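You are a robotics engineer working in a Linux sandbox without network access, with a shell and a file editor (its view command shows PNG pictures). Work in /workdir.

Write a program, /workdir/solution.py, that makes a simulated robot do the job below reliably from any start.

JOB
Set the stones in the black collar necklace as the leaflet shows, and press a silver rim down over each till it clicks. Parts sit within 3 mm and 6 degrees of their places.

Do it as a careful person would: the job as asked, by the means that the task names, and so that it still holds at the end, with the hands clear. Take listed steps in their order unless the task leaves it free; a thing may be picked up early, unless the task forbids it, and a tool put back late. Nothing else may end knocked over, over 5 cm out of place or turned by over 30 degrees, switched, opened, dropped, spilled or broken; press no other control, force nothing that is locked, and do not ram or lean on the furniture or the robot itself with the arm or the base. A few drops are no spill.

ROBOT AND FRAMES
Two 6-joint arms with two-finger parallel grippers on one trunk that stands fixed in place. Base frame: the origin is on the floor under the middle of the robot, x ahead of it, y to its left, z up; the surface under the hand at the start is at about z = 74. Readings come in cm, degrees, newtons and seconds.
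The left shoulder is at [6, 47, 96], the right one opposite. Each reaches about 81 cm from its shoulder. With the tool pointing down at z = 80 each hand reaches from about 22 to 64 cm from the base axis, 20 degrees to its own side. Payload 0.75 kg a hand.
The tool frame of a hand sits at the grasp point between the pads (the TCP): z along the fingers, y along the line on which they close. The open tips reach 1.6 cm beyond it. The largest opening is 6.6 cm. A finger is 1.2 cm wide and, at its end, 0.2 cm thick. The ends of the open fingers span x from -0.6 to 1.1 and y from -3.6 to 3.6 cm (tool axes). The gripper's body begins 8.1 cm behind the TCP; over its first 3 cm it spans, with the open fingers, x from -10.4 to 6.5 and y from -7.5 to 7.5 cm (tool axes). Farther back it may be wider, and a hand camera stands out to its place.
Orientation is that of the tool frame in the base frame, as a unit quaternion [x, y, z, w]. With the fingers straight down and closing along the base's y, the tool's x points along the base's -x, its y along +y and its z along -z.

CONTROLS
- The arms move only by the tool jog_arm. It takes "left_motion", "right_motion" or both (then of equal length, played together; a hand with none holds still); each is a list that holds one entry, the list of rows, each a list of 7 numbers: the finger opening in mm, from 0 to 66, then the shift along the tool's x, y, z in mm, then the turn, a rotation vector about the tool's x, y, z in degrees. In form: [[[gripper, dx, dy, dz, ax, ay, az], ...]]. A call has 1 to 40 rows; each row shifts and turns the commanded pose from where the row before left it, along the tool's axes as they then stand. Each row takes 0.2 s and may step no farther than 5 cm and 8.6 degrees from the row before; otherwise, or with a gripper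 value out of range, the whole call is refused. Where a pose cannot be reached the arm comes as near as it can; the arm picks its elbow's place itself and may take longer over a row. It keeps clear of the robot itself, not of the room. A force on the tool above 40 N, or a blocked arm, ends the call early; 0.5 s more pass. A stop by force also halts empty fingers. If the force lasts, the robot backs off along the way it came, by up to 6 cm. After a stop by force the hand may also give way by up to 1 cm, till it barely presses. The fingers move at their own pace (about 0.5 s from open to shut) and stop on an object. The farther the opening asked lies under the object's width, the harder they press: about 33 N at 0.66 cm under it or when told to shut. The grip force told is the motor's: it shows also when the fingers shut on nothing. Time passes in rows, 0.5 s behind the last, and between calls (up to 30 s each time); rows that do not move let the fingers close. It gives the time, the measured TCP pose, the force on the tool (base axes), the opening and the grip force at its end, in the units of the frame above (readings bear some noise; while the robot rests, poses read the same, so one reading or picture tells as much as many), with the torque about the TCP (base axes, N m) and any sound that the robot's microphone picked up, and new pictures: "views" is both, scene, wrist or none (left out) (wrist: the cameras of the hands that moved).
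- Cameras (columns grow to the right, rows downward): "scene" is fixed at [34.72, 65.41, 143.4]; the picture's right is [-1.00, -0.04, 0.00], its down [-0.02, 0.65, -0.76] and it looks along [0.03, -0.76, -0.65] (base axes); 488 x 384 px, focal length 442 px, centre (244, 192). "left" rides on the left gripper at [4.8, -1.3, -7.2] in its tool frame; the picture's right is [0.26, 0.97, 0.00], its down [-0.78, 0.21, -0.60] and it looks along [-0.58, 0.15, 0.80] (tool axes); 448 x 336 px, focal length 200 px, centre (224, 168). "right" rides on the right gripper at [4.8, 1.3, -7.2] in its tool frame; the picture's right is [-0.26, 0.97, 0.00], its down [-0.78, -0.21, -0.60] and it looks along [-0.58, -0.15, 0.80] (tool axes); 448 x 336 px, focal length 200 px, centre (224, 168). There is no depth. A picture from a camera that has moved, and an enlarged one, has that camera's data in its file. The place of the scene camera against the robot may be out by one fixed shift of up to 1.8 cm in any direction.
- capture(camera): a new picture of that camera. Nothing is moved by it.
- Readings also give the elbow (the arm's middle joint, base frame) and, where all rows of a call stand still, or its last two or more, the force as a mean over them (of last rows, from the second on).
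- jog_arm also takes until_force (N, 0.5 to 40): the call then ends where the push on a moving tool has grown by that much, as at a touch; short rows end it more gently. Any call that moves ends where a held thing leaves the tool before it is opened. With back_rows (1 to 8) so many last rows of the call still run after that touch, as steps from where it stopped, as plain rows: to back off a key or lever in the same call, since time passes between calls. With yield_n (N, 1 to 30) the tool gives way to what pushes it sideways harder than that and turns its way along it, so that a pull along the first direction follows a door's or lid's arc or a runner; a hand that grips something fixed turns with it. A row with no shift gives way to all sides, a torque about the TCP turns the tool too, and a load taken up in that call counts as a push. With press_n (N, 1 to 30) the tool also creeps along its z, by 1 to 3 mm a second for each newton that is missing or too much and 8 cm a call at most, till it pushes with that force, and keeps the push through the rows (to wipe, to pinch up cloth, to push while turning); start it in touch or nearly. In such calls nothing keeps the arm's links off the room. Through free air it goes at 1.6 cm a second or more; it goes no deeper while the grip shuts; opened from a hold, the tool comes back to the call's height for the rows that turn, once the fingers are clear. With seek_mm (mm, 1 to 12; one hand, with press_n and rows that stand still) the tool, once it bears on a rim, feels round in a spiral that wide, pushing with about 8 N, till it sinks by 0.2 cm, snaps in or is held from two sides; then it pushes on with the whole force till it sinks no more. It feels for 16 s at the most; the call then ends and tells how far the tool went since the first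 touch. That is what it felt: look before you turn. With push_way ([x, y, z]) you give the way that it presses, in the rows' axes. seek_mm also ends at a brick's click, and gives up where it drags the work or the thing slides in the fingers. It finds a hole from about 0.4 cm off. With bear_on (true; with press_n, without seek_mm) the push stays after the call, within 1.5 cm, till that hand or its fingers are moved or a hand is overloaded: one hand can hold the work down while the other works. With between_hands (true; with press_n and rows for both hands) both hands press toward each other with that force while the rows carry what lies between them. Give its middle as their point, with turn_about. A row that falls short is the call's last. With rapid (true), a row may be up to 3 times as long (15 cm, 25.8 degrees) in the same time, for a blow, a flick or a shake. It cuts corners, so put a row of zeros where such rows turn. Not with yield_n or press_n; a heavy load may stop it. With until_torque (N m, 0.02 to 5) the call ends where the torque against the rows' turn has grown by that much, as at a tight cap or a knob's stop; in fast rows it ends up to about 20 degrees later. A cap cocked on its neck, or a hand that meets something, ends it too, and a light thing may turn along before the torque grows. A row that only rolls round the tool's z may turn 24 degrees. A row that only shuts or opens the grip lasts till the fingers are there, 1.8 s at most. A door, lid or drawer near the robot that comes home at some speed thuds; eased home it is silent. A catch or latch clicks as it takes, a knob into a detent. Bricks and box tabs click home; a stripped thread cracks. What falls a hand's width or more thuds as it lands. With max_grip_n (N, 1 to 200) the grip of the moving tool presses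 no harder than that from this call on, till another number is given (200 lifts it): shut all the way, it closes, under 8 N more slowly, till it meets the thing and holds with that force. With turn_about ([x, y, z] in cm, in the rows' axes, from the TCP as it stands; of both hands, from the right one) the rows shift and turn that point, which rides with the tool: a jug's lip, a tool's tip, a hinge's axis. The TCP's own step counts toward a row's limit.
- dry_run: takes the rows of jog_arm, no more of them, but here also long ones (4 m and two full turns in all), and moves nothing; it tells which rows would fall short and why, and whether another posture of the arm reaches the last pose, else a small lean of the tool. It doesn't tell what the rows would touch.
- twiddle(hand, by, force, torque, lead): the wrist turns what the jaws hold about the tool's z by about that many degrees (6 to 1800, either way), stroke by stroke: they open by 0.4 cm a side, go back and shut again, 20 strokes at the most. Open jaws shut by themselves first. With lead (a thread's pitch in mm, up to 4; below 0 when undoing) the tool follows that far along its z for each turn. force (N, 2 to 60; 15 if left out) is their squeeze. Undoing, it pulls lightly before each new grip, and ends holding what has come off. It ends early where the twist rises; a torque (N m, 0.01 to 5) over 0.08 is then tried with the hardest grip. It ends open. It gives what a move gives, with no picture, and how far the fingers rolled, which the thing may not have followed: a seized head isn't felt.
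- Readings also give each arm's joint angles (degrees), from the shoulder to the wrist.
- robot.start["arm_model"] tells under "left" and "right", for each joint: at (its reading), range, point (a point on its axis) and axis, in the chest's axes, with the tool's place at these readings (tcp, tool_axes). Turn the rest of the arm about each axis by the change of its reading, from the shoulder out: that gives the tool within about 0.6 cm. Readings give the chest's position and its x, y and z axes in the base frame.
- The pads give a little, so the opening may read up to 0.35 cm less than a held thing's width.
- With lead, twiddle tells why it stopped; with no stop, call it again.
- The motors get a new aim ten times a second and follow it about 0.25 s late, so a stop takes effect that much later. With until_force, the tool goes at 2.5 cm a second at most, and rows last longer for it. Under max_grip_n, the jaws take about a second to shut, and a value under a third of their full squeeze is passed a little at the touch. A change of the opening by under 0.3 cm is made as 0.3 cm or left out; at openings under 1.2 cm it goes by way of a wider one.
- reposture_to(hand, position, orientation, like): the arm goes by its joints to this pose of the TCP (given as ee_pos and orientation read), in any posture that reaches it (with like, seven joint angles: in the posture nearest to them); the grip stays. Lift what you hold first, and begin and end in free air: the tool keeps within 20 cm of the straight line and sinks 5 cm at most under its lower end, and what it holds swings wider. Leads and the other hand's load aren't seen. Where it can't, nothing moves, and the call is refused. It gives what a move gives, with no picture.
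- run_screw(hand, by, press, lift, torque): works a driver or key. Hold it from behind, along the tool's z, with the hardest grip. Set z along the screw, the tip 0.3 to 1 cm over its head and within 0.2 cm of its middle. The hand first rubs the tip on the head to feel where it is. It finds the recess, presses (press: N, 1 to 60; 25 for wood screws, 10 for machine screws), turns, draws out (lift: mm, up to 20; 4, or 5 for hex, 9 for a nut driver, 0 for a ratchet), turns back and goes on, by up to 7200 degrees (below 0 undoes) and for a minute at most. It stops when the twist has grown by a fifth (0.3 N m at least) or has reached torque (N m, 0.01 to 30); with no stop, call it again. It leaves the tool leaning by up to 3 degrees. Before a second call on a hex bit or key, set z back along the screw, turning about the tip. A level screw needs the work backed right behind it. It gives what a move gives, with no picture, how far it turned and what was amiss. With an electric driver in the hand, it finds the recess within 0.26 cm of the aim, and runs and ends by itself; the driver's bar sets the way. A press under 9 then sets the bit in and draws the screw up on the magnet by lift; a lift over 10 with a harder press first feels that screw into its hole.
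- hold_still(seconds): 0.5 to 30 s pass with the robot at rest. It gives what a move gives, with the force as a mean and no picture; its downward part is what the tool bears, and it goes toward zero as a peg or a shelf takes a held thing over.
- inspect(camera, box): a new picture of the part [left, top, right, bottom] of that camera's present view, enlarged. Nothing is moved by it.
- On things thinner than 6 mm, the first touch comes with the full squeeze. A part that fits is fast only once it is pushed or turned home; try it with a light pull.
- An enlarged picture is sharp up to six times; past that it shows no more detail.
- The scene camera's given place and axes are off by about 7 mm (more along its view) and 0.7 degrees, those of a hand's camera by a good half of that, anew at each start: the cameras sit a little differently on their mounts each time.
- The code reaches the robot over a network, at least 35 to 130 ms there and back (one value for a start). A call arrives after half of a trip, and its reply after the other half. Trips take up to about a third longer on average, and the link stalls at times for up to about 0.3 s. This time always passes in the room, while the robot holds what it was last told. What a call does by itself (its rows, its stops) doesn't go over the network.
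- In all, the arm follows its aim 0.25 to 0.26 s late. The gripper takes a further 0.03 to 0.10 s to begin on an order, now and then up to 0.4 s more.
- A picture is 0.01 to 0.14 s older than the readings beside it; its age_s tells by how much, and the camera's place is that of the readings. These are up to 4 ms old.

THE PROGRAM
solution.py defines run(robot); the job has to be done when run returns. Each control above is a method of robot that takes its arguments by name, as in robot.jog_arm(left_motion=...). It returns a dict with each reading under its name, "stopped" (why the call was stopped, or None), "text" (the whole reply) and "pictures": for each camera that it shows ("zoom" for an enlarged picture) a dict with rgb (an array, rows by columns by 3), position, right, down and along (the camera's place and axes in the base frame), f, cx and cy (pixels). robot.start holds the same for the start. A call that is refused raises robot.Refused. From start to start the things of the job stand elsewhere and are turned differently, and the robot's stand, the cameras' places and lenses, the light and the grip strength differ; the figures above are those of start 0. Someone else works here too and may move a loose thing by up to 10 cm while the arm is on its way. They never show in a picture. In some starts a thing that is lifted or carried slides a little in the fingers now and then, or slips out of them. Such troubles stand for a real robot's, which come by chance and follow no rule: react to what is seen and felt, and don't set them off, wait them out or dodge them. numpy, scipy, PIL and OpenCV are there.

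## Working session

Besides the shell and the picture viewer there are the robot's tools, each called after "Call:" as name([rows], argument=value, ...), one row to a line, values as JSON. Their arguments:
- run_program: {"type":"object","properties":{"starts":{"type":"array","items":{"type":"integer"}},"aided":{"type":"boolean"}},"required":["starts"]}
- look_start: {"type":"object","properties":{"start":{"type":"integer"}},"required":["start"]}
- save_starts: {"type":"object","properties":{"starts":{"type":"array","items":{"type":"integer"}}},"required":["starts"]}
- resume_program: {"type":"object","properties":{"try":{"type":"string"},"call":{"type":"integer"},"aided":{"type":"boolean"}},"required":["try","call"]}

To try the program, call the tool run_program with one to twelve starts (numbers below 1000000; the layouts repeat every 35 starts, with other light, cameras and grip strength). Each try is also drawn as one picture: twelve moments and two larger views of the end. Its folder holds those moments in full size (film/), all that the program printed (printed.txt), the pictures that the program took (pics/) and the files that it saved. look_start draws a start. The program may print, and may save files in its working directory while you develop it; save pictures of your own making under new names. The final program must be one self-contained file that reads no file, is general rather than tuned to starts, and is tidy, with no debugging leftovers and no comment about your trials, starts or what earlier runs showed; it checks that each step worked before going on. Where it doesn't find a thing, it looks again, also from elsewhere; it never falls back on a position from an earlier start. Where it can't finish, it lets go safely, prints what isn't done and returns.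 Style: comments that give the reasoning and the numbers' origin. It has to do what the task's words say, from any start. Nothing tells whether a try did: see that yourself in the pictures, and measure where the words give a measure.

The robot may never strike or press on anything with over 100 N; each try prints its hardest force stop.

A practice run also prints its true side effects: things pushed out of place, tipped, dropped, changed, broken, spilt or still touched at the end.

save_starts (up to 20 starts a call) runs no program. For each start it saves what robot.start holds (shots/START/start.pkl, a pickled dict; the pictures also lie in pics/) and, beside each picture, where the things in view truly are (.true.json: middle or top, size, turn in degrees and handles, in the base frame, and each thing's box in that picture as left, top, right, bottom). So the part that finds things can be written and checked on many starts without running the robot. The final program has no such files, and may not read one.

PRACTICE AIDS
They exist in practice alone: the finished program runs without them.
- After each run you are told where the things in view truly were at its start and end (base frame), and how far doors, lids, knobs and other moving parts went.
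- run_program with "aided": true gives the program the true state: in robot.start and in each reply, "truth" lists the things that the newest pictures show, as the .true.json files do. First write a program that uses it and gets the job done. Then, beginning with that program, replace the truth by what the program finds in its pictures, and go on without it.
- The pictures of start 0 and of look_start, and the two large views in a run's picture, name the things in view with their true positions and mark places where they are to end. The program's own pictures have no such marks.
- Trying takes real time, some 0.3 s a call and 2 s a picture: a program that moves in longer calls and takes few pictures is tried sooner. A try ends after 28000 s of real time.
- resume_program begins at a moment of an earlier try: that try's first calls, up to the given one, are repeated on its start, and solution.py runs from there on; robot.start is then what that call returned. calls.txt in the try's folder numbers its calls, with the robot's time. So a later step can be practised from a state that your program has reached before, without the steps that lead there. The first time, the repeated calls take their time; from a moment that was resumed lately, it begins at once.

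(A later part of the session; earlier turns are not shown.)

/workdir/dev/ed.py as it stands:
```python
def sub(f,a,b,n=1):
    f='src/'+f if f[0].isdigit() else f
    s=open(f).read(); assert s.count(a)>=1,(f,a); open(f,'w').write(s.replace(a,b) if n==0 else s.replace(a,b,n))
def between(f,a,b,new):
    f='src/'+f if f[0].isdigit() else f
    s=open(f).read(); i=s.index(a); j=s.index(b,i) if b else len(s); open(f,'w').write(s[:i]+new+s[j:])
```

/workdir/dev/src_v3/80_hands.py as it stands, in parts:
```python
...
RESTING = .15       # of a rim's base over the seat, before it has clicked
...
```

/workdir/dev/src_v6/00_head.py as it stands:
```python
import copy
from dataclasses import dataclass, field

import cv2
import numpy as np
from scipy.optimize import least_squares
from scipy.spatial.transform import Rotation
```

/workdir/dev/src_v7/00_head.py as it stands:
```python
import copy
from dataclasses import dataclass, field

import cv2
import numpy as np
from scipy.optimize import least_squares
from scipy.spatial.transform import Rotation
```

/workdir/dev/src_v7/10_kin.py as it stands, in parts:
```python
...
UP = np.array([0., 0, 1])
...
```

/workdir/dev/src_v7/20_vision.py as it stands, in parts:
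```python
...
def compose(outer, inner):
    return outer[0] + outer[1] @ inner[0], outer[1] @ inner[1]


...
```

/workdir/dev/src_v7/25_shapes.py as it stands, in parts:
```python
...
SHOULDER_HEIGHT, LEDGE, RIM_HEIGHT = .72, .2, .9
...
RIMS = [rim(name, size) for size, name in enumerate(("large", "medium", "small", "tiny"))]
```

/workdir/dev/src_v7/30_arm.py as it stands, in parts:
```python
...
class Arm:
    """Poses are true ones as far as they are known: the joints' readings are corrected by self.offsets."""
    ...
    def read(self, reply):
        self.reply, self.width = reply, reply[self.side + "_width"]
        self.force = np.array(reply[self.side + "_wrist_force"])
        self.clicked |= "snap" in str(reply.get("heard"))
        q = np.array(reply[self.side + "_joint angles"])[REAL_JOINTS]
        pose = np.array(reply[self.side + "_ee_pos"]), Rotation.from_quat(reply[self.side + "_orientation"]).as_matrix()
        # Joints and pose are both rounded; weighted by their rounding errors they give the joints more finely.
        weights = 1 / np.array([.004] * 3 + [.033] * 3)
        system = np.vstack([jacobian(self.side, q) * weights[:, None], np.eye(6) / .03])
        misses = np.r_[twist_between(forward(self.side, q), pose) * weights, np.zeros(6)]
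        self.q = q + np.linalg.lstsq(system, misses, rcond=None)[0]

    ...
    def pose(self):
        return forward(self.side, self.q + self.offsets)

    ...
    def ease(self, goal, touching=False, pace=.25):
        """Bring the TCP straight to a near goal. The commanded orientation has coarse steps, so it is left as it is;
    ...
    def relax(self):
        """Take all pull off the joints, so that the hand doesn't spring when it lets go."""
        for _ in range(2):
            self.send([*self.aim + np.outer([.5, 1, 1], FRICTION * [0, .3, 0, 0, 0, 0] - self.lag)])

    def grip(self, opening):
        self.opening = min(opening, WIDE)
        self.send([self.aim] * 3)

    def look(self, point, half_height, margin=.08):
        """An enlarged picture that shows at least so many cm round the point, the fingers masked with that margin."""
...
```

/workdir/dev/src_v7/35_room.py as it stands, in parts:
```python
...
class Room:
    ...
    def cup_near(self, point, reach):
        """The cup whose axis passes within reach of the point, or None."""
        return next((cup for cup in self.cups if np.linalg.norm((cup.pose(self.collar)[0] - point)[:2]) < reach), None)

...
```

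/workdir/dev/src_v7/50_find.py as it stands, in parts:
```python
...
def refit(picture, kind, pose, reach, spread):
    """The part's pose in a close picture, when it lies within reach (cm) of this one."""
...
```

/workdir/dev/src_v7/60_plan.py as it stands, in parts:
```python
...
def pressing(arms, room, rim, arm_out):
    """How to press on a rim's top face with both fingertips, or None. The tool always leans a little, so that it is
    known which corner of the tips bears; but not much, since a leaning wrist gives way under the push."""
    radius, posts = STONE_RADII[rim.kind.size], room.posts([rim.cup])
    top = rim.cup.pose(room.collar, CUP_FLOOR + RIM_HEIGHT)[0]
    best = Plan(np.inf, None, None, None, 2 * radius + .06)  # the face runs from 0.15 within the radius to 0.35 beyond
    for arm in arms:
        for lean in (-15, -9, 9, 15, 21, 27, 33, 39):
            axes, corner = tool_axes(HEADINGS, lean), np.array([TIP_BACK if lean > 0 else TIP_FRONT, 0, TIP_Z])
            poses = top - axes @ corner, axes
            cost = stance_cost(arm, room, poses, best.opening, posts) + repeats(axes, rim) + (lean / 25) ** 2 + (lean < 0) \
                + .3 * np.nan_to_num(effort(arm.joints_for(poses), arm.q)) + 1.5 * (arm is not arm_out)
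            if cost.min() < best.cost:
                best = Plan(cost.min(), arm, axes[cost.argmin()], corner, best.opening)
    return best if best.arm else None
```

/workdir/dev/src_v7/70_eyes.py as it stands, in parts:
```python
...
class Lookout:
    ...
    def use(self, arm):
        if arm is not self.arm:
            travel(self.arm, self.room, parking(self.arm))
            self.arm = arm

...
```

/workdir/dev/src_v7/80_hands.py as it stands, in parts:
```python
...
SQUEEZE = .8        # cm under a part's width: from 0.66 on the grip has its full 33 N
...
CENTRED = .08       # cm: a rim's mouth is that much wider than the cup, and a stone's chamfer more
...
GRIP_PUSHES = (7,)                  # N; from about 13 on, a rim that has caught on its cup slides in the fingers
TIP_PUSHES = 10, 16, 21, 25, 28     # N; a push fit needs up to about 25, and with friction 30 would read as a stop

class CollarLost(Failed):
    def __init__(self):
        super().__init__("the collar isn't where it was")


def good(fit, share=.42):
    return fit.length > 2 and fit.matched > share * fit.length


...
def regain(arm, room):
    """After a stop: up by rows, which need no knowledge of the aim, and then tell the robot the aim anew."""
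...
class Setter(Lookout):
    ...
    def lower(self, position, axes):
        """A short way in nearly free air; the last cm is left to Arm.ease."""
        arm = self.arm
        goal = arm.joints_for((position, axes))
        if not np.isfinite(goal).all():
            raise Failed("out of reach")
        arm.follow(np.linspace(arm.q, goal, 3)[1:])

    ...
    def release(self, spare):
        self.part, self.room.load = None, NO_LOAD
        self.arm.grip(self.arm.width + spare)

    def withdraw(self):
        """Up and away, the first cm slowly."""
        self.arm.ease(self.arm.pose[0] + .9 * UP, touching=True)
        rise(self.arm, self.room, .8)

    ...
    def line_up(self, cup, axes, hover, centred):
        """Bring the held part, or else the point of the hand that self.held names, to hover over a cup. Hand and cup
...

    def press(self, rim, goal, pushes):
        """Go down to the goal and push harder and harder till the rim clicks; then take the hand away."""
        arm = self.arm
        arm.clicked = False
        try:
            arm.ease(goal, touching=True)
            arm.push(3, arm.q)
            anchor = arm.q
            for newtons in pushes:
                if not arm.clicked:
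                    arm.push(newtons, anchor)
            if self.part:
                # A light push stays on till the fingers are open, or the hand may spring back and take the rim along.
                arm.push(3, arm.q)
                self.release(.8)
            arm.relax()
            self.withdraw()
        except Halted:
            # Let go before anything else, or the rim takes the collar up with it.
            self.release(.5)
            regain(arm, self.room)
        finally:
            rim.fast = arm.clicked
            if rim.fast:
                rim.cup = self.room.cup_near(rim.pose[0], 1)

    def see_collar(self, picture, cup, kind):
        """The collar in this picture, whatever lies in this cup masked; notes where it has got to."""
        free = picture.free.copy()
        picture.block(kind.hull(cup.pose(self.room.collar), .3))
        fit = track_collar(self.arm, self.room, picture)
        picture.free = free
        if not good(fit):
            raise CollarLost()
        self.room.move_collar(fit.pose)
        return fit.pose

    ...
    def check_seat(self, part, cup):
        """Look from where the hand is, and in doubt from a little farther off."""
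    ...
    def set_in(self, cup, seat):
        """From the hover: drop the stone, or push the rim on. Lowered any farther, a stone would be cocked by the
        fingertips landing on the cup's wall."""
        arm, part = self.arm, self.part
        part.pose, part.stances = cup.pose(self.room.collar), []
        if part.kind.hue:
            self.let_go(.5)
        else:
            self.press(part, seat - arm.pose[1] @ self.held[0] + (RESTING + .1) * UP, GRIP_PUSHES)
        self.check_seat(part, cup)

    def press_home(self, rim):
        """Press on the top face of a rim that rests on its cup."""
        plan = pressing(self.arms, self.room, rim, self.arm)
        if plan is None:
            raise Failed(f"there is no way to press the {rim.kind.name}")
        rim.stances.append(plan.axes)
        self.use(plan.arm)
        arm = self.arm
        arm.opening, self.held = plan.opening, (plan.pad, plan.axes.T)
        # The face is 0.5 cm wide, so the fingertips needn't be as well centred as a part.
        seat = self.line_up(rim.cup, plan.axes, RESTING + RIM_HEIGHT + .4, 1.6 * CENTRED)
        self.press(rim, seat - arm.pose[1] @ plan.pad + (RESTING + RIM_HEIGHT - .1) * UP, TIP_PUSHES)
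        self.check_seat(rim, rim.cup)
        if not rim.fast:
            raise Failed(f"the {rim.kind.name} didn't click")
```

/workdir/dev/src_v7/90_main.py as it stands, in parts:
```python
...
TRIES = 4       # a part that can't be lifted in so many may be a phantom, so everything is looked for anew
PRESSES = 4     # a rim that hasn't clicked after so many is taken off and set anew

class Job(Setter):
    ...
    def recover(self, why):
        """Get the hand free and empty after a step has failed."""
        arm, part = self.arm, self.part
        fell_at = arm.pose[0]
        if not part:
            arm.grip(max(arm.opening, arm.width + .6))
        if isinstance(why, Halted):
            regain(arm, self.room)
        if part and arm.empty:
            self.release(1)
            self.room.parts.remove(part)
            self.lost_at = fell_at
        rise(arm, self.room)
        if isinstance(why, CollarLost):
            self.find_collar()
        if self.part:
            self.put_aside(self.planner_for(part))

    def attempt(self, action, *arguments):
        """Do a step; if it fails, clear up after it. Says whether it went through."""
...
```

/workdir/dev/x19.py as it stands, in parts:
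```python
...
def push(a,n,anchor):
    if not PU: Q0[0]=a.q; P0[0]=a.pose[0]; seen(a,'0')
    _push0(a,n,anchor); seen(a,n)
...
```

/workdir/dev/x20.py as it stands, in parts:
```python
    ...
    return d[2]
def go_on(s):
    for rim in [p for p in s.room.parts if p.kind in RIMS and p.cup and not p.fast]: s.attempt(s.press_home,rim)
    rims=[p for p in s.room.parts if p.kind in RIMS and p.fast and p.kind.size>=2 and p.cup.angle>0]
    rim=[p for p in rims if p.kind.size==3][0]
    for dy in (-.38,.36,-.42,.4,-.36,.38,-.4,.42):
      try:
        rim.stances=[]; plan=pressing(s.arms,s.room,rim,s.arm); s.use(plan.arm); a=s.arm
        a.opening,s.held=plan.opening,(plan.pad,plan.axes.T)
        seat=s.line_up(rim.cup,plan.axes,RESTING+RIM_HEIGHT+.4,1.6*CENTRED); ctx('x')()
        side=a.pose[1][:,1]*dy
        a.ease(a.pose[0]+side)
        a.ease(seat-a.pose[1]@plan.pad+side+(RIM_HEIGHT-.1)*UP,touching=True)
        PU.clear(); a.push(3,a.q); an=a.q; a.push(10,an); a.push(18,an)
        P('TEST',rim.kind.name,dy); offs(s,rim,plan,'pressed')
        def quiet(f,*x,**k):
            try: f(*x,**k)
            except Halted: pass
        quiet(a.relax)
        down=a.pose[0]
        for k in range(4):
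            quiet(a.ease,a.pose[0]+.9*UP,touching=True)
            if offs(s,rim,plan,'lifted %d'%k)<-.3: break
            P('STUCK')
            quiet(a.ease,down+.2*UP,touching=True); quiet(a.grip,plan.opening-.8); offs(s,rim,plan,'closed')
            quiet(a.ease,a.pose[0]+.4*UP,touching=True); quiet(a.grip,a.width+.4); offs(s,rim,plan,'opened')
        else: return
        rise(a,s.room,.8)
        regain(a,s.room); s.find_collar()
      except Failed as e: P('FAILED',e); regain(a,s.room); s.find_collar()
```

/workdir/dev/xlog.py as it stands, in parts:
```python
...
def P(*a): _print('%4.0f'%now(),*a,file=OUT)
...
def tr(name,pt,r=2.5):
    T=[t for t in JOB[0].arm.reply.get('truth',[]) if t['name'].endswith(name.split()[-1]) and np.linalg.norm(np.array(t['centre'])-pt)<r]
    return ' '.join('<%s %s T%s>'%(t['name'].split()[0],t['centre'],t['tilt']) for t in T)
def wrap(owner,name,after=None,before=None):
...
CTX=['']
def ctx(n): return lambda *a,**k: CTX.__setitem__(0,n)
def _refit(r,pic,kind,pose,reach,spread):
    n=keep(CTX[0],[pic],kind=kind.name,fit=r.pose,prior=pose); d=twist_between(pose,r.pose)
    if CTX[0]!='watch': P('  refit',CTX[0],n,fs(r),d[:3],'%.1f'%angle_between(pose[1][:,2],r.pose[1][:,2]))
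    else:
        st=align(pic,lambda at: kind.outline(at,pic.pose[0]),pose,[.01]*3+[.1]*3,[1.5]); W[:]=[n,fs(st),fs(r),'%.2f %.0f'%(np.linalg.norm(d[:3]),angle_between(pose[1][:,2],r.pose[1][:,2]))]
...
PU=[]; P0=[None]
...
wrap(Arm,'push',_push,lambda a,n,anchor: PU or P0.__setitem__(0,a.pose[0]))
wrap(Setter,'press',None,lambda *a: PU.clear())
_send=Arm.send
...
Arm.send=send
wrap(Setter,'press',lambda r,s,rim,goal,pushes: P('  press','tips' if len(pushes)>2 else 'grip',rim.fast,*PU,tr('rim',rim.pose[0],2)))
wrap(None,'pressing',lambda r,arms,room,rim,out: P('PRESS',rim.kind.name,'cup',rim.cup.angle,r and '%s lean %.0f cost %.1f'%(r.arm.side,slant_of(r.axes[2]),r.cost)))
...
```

```bash
cd /workdir/dev; python3 - <<'E'
from ed import *
sub('80_hands.py','''

class CollarLost''','''# The fingertips may slide on a rim's face, most as it clicks. 0.39 cm to one side, one of them is in the groove between
# the rim and the stone; so no push begins more than 0.2 cm off, and from 0.28 cm on a tip is taken to be caught.
ON_FACE, IN_GROOVE = .2, .28


class CollarLost''')
between('80_hands.py','    def press(self, rim, goal, pushes):','    def see_collar','''    def off_middle(self, rim):
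        """How far the fingertips on a rim's face lie to one side, along the line on which they close."""
        top = compose(self.arm.pose, self.held)[0]
        picture = self.arm.look(top, 2.2, .03)
        fit = refit(picture, rim.kind, (top - RIM_HEIGHT * UP, np.eye(3)), .7, [.4, .4, .15, 2, 2, 2])
        return abs((compose(fit.pose, (RIM_HEIGHT * UP, np.eye(3)))[0] - top) @ picture.tool[1][:, 1]) if good(fit, .3) else np.inf

    def unwedge(self, rim):
        """A fingertip in the groove would take the collar up with it; closing the fingers works it out over the dome."""
        arm = self.arm
        if self.off_middle(rim) > IN_GROOVE:
            arm.grip(arm.opening - SQUEEZE)
            arm.ease(arm.pose[0] + .4 * UP, touching=True)
            arm.grip(arm.width + .4)

    def press(self, rim, goal):
        """Go down to the goal and push harder and harder till the rim clicks; then take the hand away."""
        arm, gripped = self.arm, self.part is not None
        arm.clicked = False
        try:
            arm.ease(goal, touching=True)
            arm.push(3, arm.q)
            anchor = arm.q
            for newtons in GRIP_PUSHES if gripped else TIP_PUSHES:
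                if arm.clicked or (not gripped and self.off_middle(rim) > ON_FACE):
                    break
                arm.push(newtons, anchor)
            if gripped:
                # A light push stays on till the fingers are open, or the hand may spring back and take the rim along.
                arm.push(3, arm.q)
                self.release(.8)
            arm.relax()
            if not gripped:
                self.unwedge(rim)
            self.withdraw()
        except Halted:
            # Let go before anything else, or the rim takes the collar up with it.
            if gripped:
                self.release(.5)
            else:
                self.unwedge(rim)
            regain(arm, self.room)
        finally:
            rim.fast = arm.clicked
            # One that hasn't clicked may have come off, so it counts as loose till it is seen on its cup.
            rim.cup = self.room.cup_near(rim.pose[0], 1) if rim.fast else None

''')
sub('80_hands.py','(RESTING + .1) * UP, GRIP_PUSHES)','(RESTING + .1) * UP)')
between('80_hands.py','        arm = self.arm\n        arm.opening, self.held = plan.opening','        if not rim.fast:','''        arm, cup = self.arm, rim.cup
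        arm.opening, self.held = plan.opening, (plan.pad, plan.axes.T)
        # The face is 0.5 cm wide, so the fingertips needn't be as well centred as a part.
        seat = self.line_up(cup, plan.axes, RESTING + RIM_HEIGHT + .4, 1.6 * CENTRED)
        self.press(rim, seat - arm.pose[1] @ plan.pad + (RESTING + RIM_HEIGHT - .1) * UP)
        self.check_seat(rim, cup)
''')
sub('60_plan.py','2 * radius + .06)','2 * radius + .12)')
sub('90_main.py','PRESSES = 4 ','PRESSES = 5 ')
sub('90_main.py','''        if isinstance(why, CollarLost):
''','''        if isinstance(why, CollarLost):
            self.reviewed = False
''')
sub('xlog.py',"lambda r,s,rim,goal,pushes: P('  press','tips' if len(pushes)>2 else 'grip',","lambda r,s,rim,goal: P('  press',PK[0],")
sub('xlog.py',"wrap(Setter,'press',None,lambda *a: PU.clear())","PK=['']\nwrap(Setter,'press',None,lambda s,*a: (PU.clear(),PK.__setitem__(0,'grip' if s.part else 'tips')))\nwrap(Setter,'off_middle',lambda r,s,rim: (PU.append('y%.2f'%r),r>ON_FACE and P('!! OFF FACE %.2f'%r,'#%d'%(len(LOG)-1),'clicked',s.arm.clicked)),ctx('face'))")
sub('xlog.py',"if CTX[0]!='watch':","if CTX[0]=='face': PU.append('(%.2f)'%(r.matched/max(r.length,.01)))\n    elif CTX[0]!='watch':")
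between('x20.py','def go_on(s):',None,'''def go_on(s):
    global ON_FACE,TIP_PUSHES
    for rim in [p for p in s.room.parts if p.kind in RIMS and p.cup and not p.fast]: s.attempt(s.press_home,rim)
    rims=[p for p in s.room.parts if p.kind in RIMS and p.fast and p.kind.size>=2 and p.cup.angle>0]
    rim=[p for p in rims if p.kind.size==3][0]; cup=rim.cup; ON_FACE=9; TIP_PUSHES=(10,18)
    for dy in (-.42,.4,-.45,.44,-.4,.42,-.44,.46,-.42,.3):
      try:
        rim.stances=[]; plan=pressing(s.arms,s.room,rim,s.arm); s.use(plan.arm); a=s.arm
        a.opening,s.held=plan.opening,(plan.pad,plan.axes.T)
        seat=s.line_up(rim.cup,plan.axes,RESTING+RIM_HEIGHT+.4,1.6*CENTRED); ctx('x')()
        side=a.pose[1][:,1]*dy
        a.ease(a.pose[0]+side); P('TEST',dy)
        s.press(rim,seat-a.pose[1]@plan.pad+side+(RIM_HEIGHT-.1)*UP); rim.fast=True; rim.cup=cup
        s.check_seat(rim,cup)
      except Failed as e: P('FAILED',e); return
''')
E
./build.sh xlog.py xres.py x20.py
```

```text
(no output)
```

Call:
resume_program(try="042_start121", call=637)

```text
start 121: the program ran to its end; ended at 1110 s after 249 calls; force stops 0; side effects: none; picture: runs/046_start121/film.png
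truly, at the start (base frame, cm): large purple stone middle [33.4, 9.7, 74.7], turned 162.0 degrees; medium teal stone middle [32.1, 16.5, 74.6], turned 8.0 degrees; medium teal stone middle [59.4, -19.8, 75.7], turned 101.0 degrees; small red stone middle [37.7, 19.7, 75.7], turned 149.0 degrees; small red stone middle [25.7, 14.9, 74.6], turned -109.0 degrees; tiny blue stone middle [59.3, 11.2, 75.6], turned -94.0 degrees; tiny blue stone middle [50.6, 18.7, 75.6], turned -90.0 degrees; large silver rim middle [40.1, -37.3, 74.4], turned -89.0 degrees; medium silver rim middle [35.9, -12.6, 75.2], turned 78.0 degrees; medium silver rim middle [36.0, -3.3, 75.3], turned -22.0 degrees; small silver rim middle [34.3, -24.8, 74.4], turned -75.0 degrees; small silver rim middle [58.8, -35.7, 74.4], turned 76.0 degrees; tiny silver rim middle [49.7, -17.6, 75.5], turned -164.0 degrees; tiny silver rim middle [54.3, -17.8, 75.5], turned 34.0 degrees; medium yellow stone middle [41.0, 13.8, 75.7], turned -90.0 degrees; black collar necklace middle [50.2, -5.0, 75.5], turned -90.0 degrees
truly, at the end (base frame, cm): large purple stone middle [42.3, -5.0, 76.3], turned -88.0 degrees; medium teal stone middle [42.8, -1.4, 76.2], turned 106.0 degrees; small red stone middle [44.6, 1.5, 76.2], turned -100.0 degrees; tiny blue stone middle [47.9, 0.4, 75.9], turned -148.0 degrees; large silver rim middle [42.3, -5.0, 76.1], turned 148.0 degrees; medium silver rim middle [42.8, -1.3, 76.0], turned -108.0 degrees; small silver rim middle [44.7, 1.4, 76.0], turned 130.0 degrees; tiny silver rim middle [46.0, -0.2, 76.3], turned 111.0 degrees; black collar necklace middle [48.4, -4.4, 75.8], turned -84.0 degrees; collar stone board middle [48.5, -5.0, 74.8], turned -90.0 degrees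; medium yellow stone middle [41.0, 13.8, 75.7], turned -90.0 degrees; small green stone middle [53.9, 19.1, 75.7], turned -90.0 degrees; collar leaflet middle [76.4, -4.3, 87.3], turned -90.0 degrees
```

```bash
cd /workdir; d=$(ls -d runs/*start121 | tail -1); echo $d; grep -vE " over |PRESS|refit|TEST" $d/out.txt | sed -E 's/,F[0-9]+\/-?[0-9]+//g' | cut -c1-130
```

```text
runs/046_start121
 895   press tips True 3:z-0.03,xy0.01 (0.63) y0.10 10:z-0.08,xy0.15 (0.63) y0.09 16:z-0.15,xy0.25 SNAP (0.61) y0.07 
 895    collar 0.80/19.9 [-0.07 -0.08  0.02]
 895   SITS True tiny rim 
 911   HALT stopped in row 3 (right hand): the held thing left the tool; the commanded pose is now the [1.  1.1 0.7] heard None [4
 913   press tips False 3:z-0.22,xy0.17 (0.60) y0.42 10:z-0.24,xy0.22 (0.60) y0.40 18:z-0.23,xy0.31 (0.60) y0.40 (0.59) y0.06 
 913    collar 0.72/13.0 [ 0.09  0.09 -0.1 ]
 913   SITS True tiny rim 
 932   HALT stopped in row 3 (right hand): the held thing left the tool; the commanded pose is now the [0.7 0.9 0.2] heard None [5
 939   press tips False 3:z-0.05,xy0.02 (0.64) y0.31 10:z-0.19,xy0.16 (0.64) y0.38 18:z-0.24,xy0.28 (0.56) y0.39 (0.67) y0.28 
 939    collar 0.89/4.1 [-0.03 -0.01 -0.02]
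 939   SITS True tiny rim 
 955   HALT stopped in row 3 (right hand): the held thing left the tool; the commanded pose is now the [-0.2 -1.2  0.5] heard pop 
 958   press tips False 3:z-0.16,xy0.13 (0.64) y0.41 10:z-0.23,xy0.20 (0.60) y0.39 18:z-0.21,xy0.33 (0.66) y0.38 (0.59) y0.08 
 958    collar 0.63/12.8 [-0.36  0.38 -0.07]
 958    NOT FRAMED
 958   SITS False tiny rim 
 980   press tips False 3:z-0.11,xy0.07 (0.47) y0.56 10:z-0.42,xy0.42 (0.47) y0.39 18:z-0.60,xy0.53 (0.40) y0.58 
 980    collar 0.58/19.5 [-0.33 -0.21  0.11]
 980   SITS False tiny rim 
1000   press tips False 3:z-0.37,xy0.20 (0.40) y0.16 10:z-0.43,xy0.31 (0.41) y0.07 18:z-0.43,xy0.45 (0.44) y0.04 
1000    collar 0.66/18.4 [-0.27 -0.18  0.05]
1000   SITS False tiny rim 
1022   press tips False 3:z-0.34,xy0.22 (0.45) y0.68 10:z-0.38,xy0.28 (0.44) y0.59 18:z-0.38,xy0.40 (0.41) y0.56 
1022    collar 0.63/17.2 [-0.15  0.06  0.29]
1022   SITS False tiny rim 
1045   press tips False 3:z-0.43,xy0.20 (0.42) y0.13 10:z-0.49,xy0.35 (0.47) y0.35 18:z-0.49,xy0.56 (0.47) y0.50 
1045    collar 0.63/15.7 [-0.65 -0.26  0.05]
1045   SITS False tiny rim 
1068   press tips False 3:z-0.52,xy0.25 (0.46) y0.28 10:z-0.61,xy0.35 (0.47) y0.72 18:z-0.62,xy0.41 (0.55) y0.76 
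1068    collar 0.56/19.9 [0.12 0.06 0.1 ]
1068   SITS False tiny rim 
1087   press tips False 3:z-0.36,xy0.27 (0.47) y0.21 10:z-0.44,xy0.41 (0.44) y0.02 18:z-0.41,xy0.61 (0.47) y0.24 
1087    collar 0.67/16.6 [-0.25 -0.12  0.16]
1087   SITS False tiny rim 
1110   press tips False 3:z-0.20,xy0.09 (0.49) y0.50 10:z-0.33,xy0.20 (0.42) y0.51 18:z-0.37,xy0.37 (0.48) y0.50 
1110    collar 0.55/18.1 [-0.55  0.46  0.18]
1110   SITS False tiny rim 
1110 END
```

```bash
cd /workdir/dev; python3 - <<'E'
from ed import *
sub('30_arm.py','''        self.clicked |= "snap" in str(reply.get("heard"))
''','''        heard = str(reply.get("heard"))  # a rim snaps as it goes home, and pops if it comes off again
        self.clicked = (self.clicked or "snap" in heard) and "pop" not in heard
''')
sub('80_hands.py','''            arm.grip(arm.opening - SQUEEZE)
            arm.ease(arm.pose[0] + .4 * UP, touching=True)
''','''            arm.ease(arm.pose[0] + .3 * UP, touching=True)
            arm.grip(arm.opening - .5)
            arm.ease(arm.pose[0] + .4 * UP, touching=True)
''')
sub('x20.py',"s.check_seat(rim,cup)","s.check_seat(rim,cup); P('TRUTH',[(t['centre'],t['tilt']) for t in a.reply['truth'] if 'necklace' in t['name']],tr('rim',rim.pose[0],2))")
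sub('x20.py',"import","import") if 0 else None
open('x20.py','a').write('''
_read=Arm.read
def read(a,r):
    _read(a,r)
    if r.get('heard'): P('heard',r['heard'])
Arm.read=read
''')
E
./build.sh xlog.py xres.py x20.py
```

```text
(no output)
```

Call:
resume_program(try="042_start121", call=637, aided=true)

```text
start 121: the program ran to its end; ended at 920 s after 51 calls; force stops 0; side effects: sc rim is still touched; sc stone is still touched; picture: runs/047_start121/film.png
truly, at the start (base frame, cm): large purple stone middle [33.4, 9.7, 74.7], turned 162.0 degrees; medium teal stone middle [32.1, 16.5, 74.6], turned 8.0 degrees; medium teal stone middle [59.4, -19.8, 75.7], turned 101.0 degrees; small red stone middle [37.7, 19.7, 75.7], turned 149.0 degrees; small red stone middle [25.7, 14.9, 74.6], turned -109.0 degrees; tiny blue stone middle [59.3, 11.2, 75.6], turned -94.0 degrees; tiny blue stone middle [50.6, 18.7, 75.6], turned -90.0 degrees; large silver rim middle [40.1, -37.3, 74.4], turned -89.0 degrees; medium silver rim middle [35.9, -12.6, 75.2], turned 78.0 degrees; medium silver rim middle [36.0, -3.3, 75.3], turned -22.0 degrees; small silver rim middle [34.3, -24.8, 74.4], turned -75.0 degrees; small silver rim middle [58.8, -35.7, 74.4], turned 76.0 degrees; tiny silver rim middle [49.7, -17.6, 75.5], turned -164.0 degrees; tiny silver rim middle [54.3, -17.8, 75.5], turned 34.0 degrees; medium yellow stone middle [41.0, 13.8, 75.7], turned -90.0 degrees; black collar necklace middle [50.2, -5.0, 75.5], turned -90.0 degrees
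truly, at the end (base frame, cm): medium teal stone middle [43.2, -3.0, 78.8], turned 101.0 degrees; small red stone middle [45.4, -0.5, 78.6], turned -96.0 degrees; tiny blue stone middle [48.1, 1.0, 78.6], turned -144.0 degrees; large silver rim middle [42.3, -6.6, 78.8], turned 142.0 degrees; medium silver rim middle [43.2, -3.0, 78.6], turned -114.0 degrees; small silver rim middle [45.4, -0.5, 78.5], turned 124.0 degrees; tiny silver rim middle [48.2, 0.9, 78.5], turned 120.0 degrees; black collar necklace middle [48.4, -6.7, 78.7], turned -91.0 degrees; collar stone board middle [48.5, -5.0, 74.8], turned -90.0 degrees; medium yellow stone middle [41.0, 13.8, 75.7], turned -90.0 degrees; small green stone middle [54.0, 19.1, 75.7], turned -90.0 degrees; collar leaflet middle [76.4, -4.3, 87.3], turned -90.0 degrees
```

```bash
cd /workdir; d=$(ls -d runs/*start121 | tail -1); echo $d; grep -vE " over |PRESS|refit|TEST|SITS True|collar" $d/out.txt | sed -E 's/ [0-9]+:z[^ ]*//g' | cut -c1-130
```

```text
runs/047_start121
 889 heard snap
 891 !! OFF FACE 0.21 #6 clicked True
 894   press tips True (0.62) y0.06 (0.62) y0.06 SNAP (0.63) y0.21 <tiny [50.0, 2.7, 75.9] T0>
 917   HALT stopped in row 3 (right hand): the held thing left the tool; the commanded pose is now the [-0.7  1.1  1. ] heard None
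 920   press tips False (0.62) y0.43 (0.61) y0.40 (0.65) y0.41 (0.64) y0.07 
 920 END
```

```bash
cd /workdir/dev; python3 - <<'E'
from ed import *
between('80_hands.py','        if self.off_middle(rim) > IN_GROOVE:','    def press(self','''        for change in (-.6, .6) if self.off_middle(rim) > IN_GROOVE else ():
            # The robot takes the fingertip's coming free for a load that is lost, and ends that move.
            with suppress(Halted):
                arm.ease(arm.pose[0] + .35 * UP, touching=True)
            with suppress(Halted):
                arm.grip(arm.opening + change)

''')
sub('80_hands.py','''            if gripped:
                self.release(.5)
            else:
                self.unwedge(rim)
''','''            if not gripped:
                self.unwedge(rim)
            self.release(.5)
''')
sub('00_head.py','import copy\n','import copy\nfrom contextlib import suppress\n')
sub('x20.py',"except Failed as e: P('FAILED',e); return","except Failed as e: P('FAILED',e); return\n      if not rim.cup: return")
sub('x20.py',"rim.fast=True; rim.cup=cup","rim.cup=cup")
sub('x20.py',"tr('rim',rim.pose[0],2))","tr('rim',rim.pose[0],2)); rim.fast=True")
E
./build.sh xlog.py xres.py x20.py
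```

```text
(no output)
```

Call:
resume_program(try="042_start121", call=637, aided=true)

```text
start 121: the program ran to its end; ended at 1043 s after 174 calls; force stops 0; side effects: none; picture: runs/048_start121/film.png
truly, at the start (base frame, cm): large purple stone middle [33.4, 9.7, 74.7], turned 162.0 degrees; medium teal stone middle [32.1, 16.5, 74.6], turned 8.0 degrees; medium teal stone middle [59.4, -19.8, 75.7], turned 101.0 degrees; small red stone middle [37.7, 19.7, 75.7], turned 149.0 degrees; small red stone middle [25.7, 14.9, 74.6], turned -109.0 degrees; tiny blue stone middle [59.3, 11.2, 75.6], turned -94.0 degrees; tiny blue stone middle [50.6, 18.7, 75.6], turned -90.0 degrees; large silver rim middle [40.1, -37.3, 74.4], turned -89.0 degrees; medium silver rim middle [35.9, -12.6, 75.2], turned 78.0 degrees; medium silver rim middle [36.0, -3.3, 75.3], turned -22.0 degrees; small silver rim middle [34.3, -24.8, 74.4], turned -75.0 degrees; small silver rim middle [58.8, -35.7, 74.4], turned 76.0 degrees; tiny silver rim middle [49.7, -17.6, 75.5], turned -164.0 degrees; tiny silver rim middle [54.3, -17.8, 75.5], turned 34.0 degrees; medium yellow stone middle [41.0, 13.8, 75.7], turned -90.0 degrees; black collar necklace middle [50.2, -5.0, 75.5], turned -90.0 degrees
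truly, at the end (base frame, cm): large purple stone middle [42.4, -2.7, 76.3], turned -108.0 degrees; medium teal stone middle [43.9, 0.6, 76.2], turned 91.0 degrees; small red stone middle [46.4, 2.8, 76.2], turned -106.0 degrees; tiny blue stone middle [46.7, -11.2, 76.5], turned -4.0 degrees; tiny blue stone middle [49.4, 3.7, 76.3], turned -164.0 degrees; large silver rim middle [42.4, -2.8, 76.0], turned 132.0 degrees; medium silver rim middle [42.6, -6.5, 76.1], turned -164.0 degrees; medium silver rim middle [43.9, 0.6, 76.0], turned -123.0 degrees; small silver rim middle [46.4, 2.8, 76.1], turned 114.0 degrees; small silver rim middle [44.2, -9.4, 76.2], turned -27.0 degrees; tiny silver rim middle [49.4, 3.7, 76.2], turned 109.0 degrees; tiny silver rim middle [46.7, -11.3, 76.4], turned 31.0 degrees; black collar necklace middle [48.4, -3.9, 75.8], turned -100.0 degrees; collar stone board middle [48.5, -5.0, 74.8], turned -90.0 degrees; medium yellow stone middle [41.0, 13.8, 75.7], turned -90.0 degrees; small green stone middle [54.0, 19.1, 75.7], turned -90.0 degrees
```

```bash
cd /workdir; d=$(ls -d runs/*start121 | tail -1); echo $d; grep -vE " over |PRESS|refit|TEST|SITS True|collar|OFF" $d/out.txt | sed -E 's/ [0-9]+:z[^ ]*//g; s/stopped in.*the held//' | cut -c1-110
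```

```text
runs/048_start121
 888 heard snap
 898   press tips True (0.62) y0.08 (0.61) y0.02 SNAP (0.62) y0.32 <tiny [49.9, 2.6, 75.9] T0>
 924   press tips False (0.57) y0.42 (0.59) y0.38 (0.63) y0.37 <tiny [49.8, 2.6, 75.9] T0>
 924 TRUTH [([50.2, -5.0, 75.5], 0)] <tiny [49.8, 2.6, 75.9] T0>
 946   press tips False (0.63) y0.23 (0.62) y0.31 (0.62) y0.36 <tiny [50.0, 2.6, 75.9] T0>
 946 TRUTH [([50.2, -5.0, 75.5], 0)] <tiny [50.0, 2.6, 75.9] T0>
 972   press tips False (0.64) y0.41 (0.63) y0.40 (0.66) y0.40 <tiny [49.7, 2.7, 76.4] T3>
 972   SITS False tiny rim <tiny [49.7, 2.7, 76.4] T3>
 974 TRUTH [([49.0, -4.8, 75.8], 3)] <tiny [49.7, 2.7, 76.4] T3>
 994   press tips False (0.65) y0.13 (0.69) y0.10 (0.69) y0.36 <tiny [49.4, 2.7, 76.4] T3>
 994 TRUTH [([49.0, -4.8, 75.8], 3)] <tiny [49.4, 2.7, 76.4] T3>
1016   press tips False (0.59) y0.45 (0.65) y0.44 (0.58) y0.42 <tiny [49.4, 3.4, 76.2] T3>
1016 TRUTH [([48.7, -4.1, 75.8], 3)] <tiny [49.4, 3.4, 76.2] T3>
1041   press tips False (0.60) y0.39 (0.51) y0.44 (0.52) y0.43 <tiny [49.4, 3.7, 76.2] T3>
1041   SITS False tiny rim <tiny [49.4, 3.7, 76.2] T3>
1043   SITS False tiny rim <tiny [49.4, 3.7, 76.2] T3>
1043 FAILED the tiny rim doesn't sit right
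1043 END
```

```bash
cd /workdir/dev; ls; cat build.sh; wc -l src/*.py; ls /workdir
```

```text
a1.py
a2.py
a3.py
a4.py
a5.py
a6.py
a7.py
a8.py
akin.py
b1.py
b2.py
b3.py
b4.py
b5.py
b6.py
build.sh
c1.py
c2.py
c3.py
c4.py
c5.py
c6.py
c7.py
c7_1.0.pkl
c7_1.pkl
c7_old.pkl
c8.py
c9.py
cal1.py
cal2.pkl
cal2.py
cal3.py
core.py
d1.py
d2.py
e1.py
e2.py
e3.py
e4.py
e5.py
ed.py
explib.py
f1.py
f10.py
f2.py
f3.py
f4.py
f5.py
f6.py
f7.py
f8.py
f9.py
g1.py
g2.py
g3.py
geo.py
k1.py
kin.py
lastpics.py
lf.py
m.png
m1.png
mkres.py
mont.py
o1.txt
o2.txt
p1.py
plot.py
pm.py
pstat.py
pstat2.py
rep.sh
s1.py
s10.py
s2.pkl
s2.py
s3.py
s3_0.pkl
s3_1.pkl
s4.pkl
s4.py
s5.py
s6.py
s7.py
s8.py
s9.py
scenes0.png
scenes1.png
scenes2.png
show.py
slip.py
sm.py
src
src_v1
src_v2
src_v3
src_v4
src_v5
src_v6
src_v7
t1.py
t2.py
t3.py
t4.py
t5.py
t6.py
t7.py
t_stand.py
truth.py
v1.py
v2.py
v3.py
v4.py
v5.pkl
v5.py
v6.pkl
v6.py
v7.py
v8.py
vis.py
x10.py
x11.py
x12.py
x13.py
x14.py
x15.py
x16.py
x17.py
x18.py
x19.py
x20.py
x6.py
x7.py
x8.py
x9.py
xlib.py
xlog.py
xres.py
xsetup.py
#!/bin/bash
# usage: build.sh [extra.py ...]  -> /workdir/solution.py  (no extras = final program; xlog.py = logging)
cd /workdir/dev; python3 - "$@" <<'PY'
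import glob,sys
fs=sorted(glob.glob('src/[0-9]*.py'))+sys.argv[1:]
open('../solution.py','w').write('\n\n\n'.join(open(f).read().strip('\n') for f in fs)+'\n')
PY
python3 -m py_compile ../solution.py && rm -rf ../__pycache__
     8 src/00_head.py
    83 src/10_kin.py
    14 src/15_shapes_hand.py
   218 src/20_vision.py
   121 src/25_shapes.py
   185 src/30_arm.py
   257 src/35_room.py
    66 src/40_calibrate.py
   243 src/50_find.py
   214 src/60_plan.py
   171 src/70_eyes.py
   290 src/80_hands.py
   226 src/90_main.py
  2096 total
dev
pics
runs
shots
solution.py
start0
```

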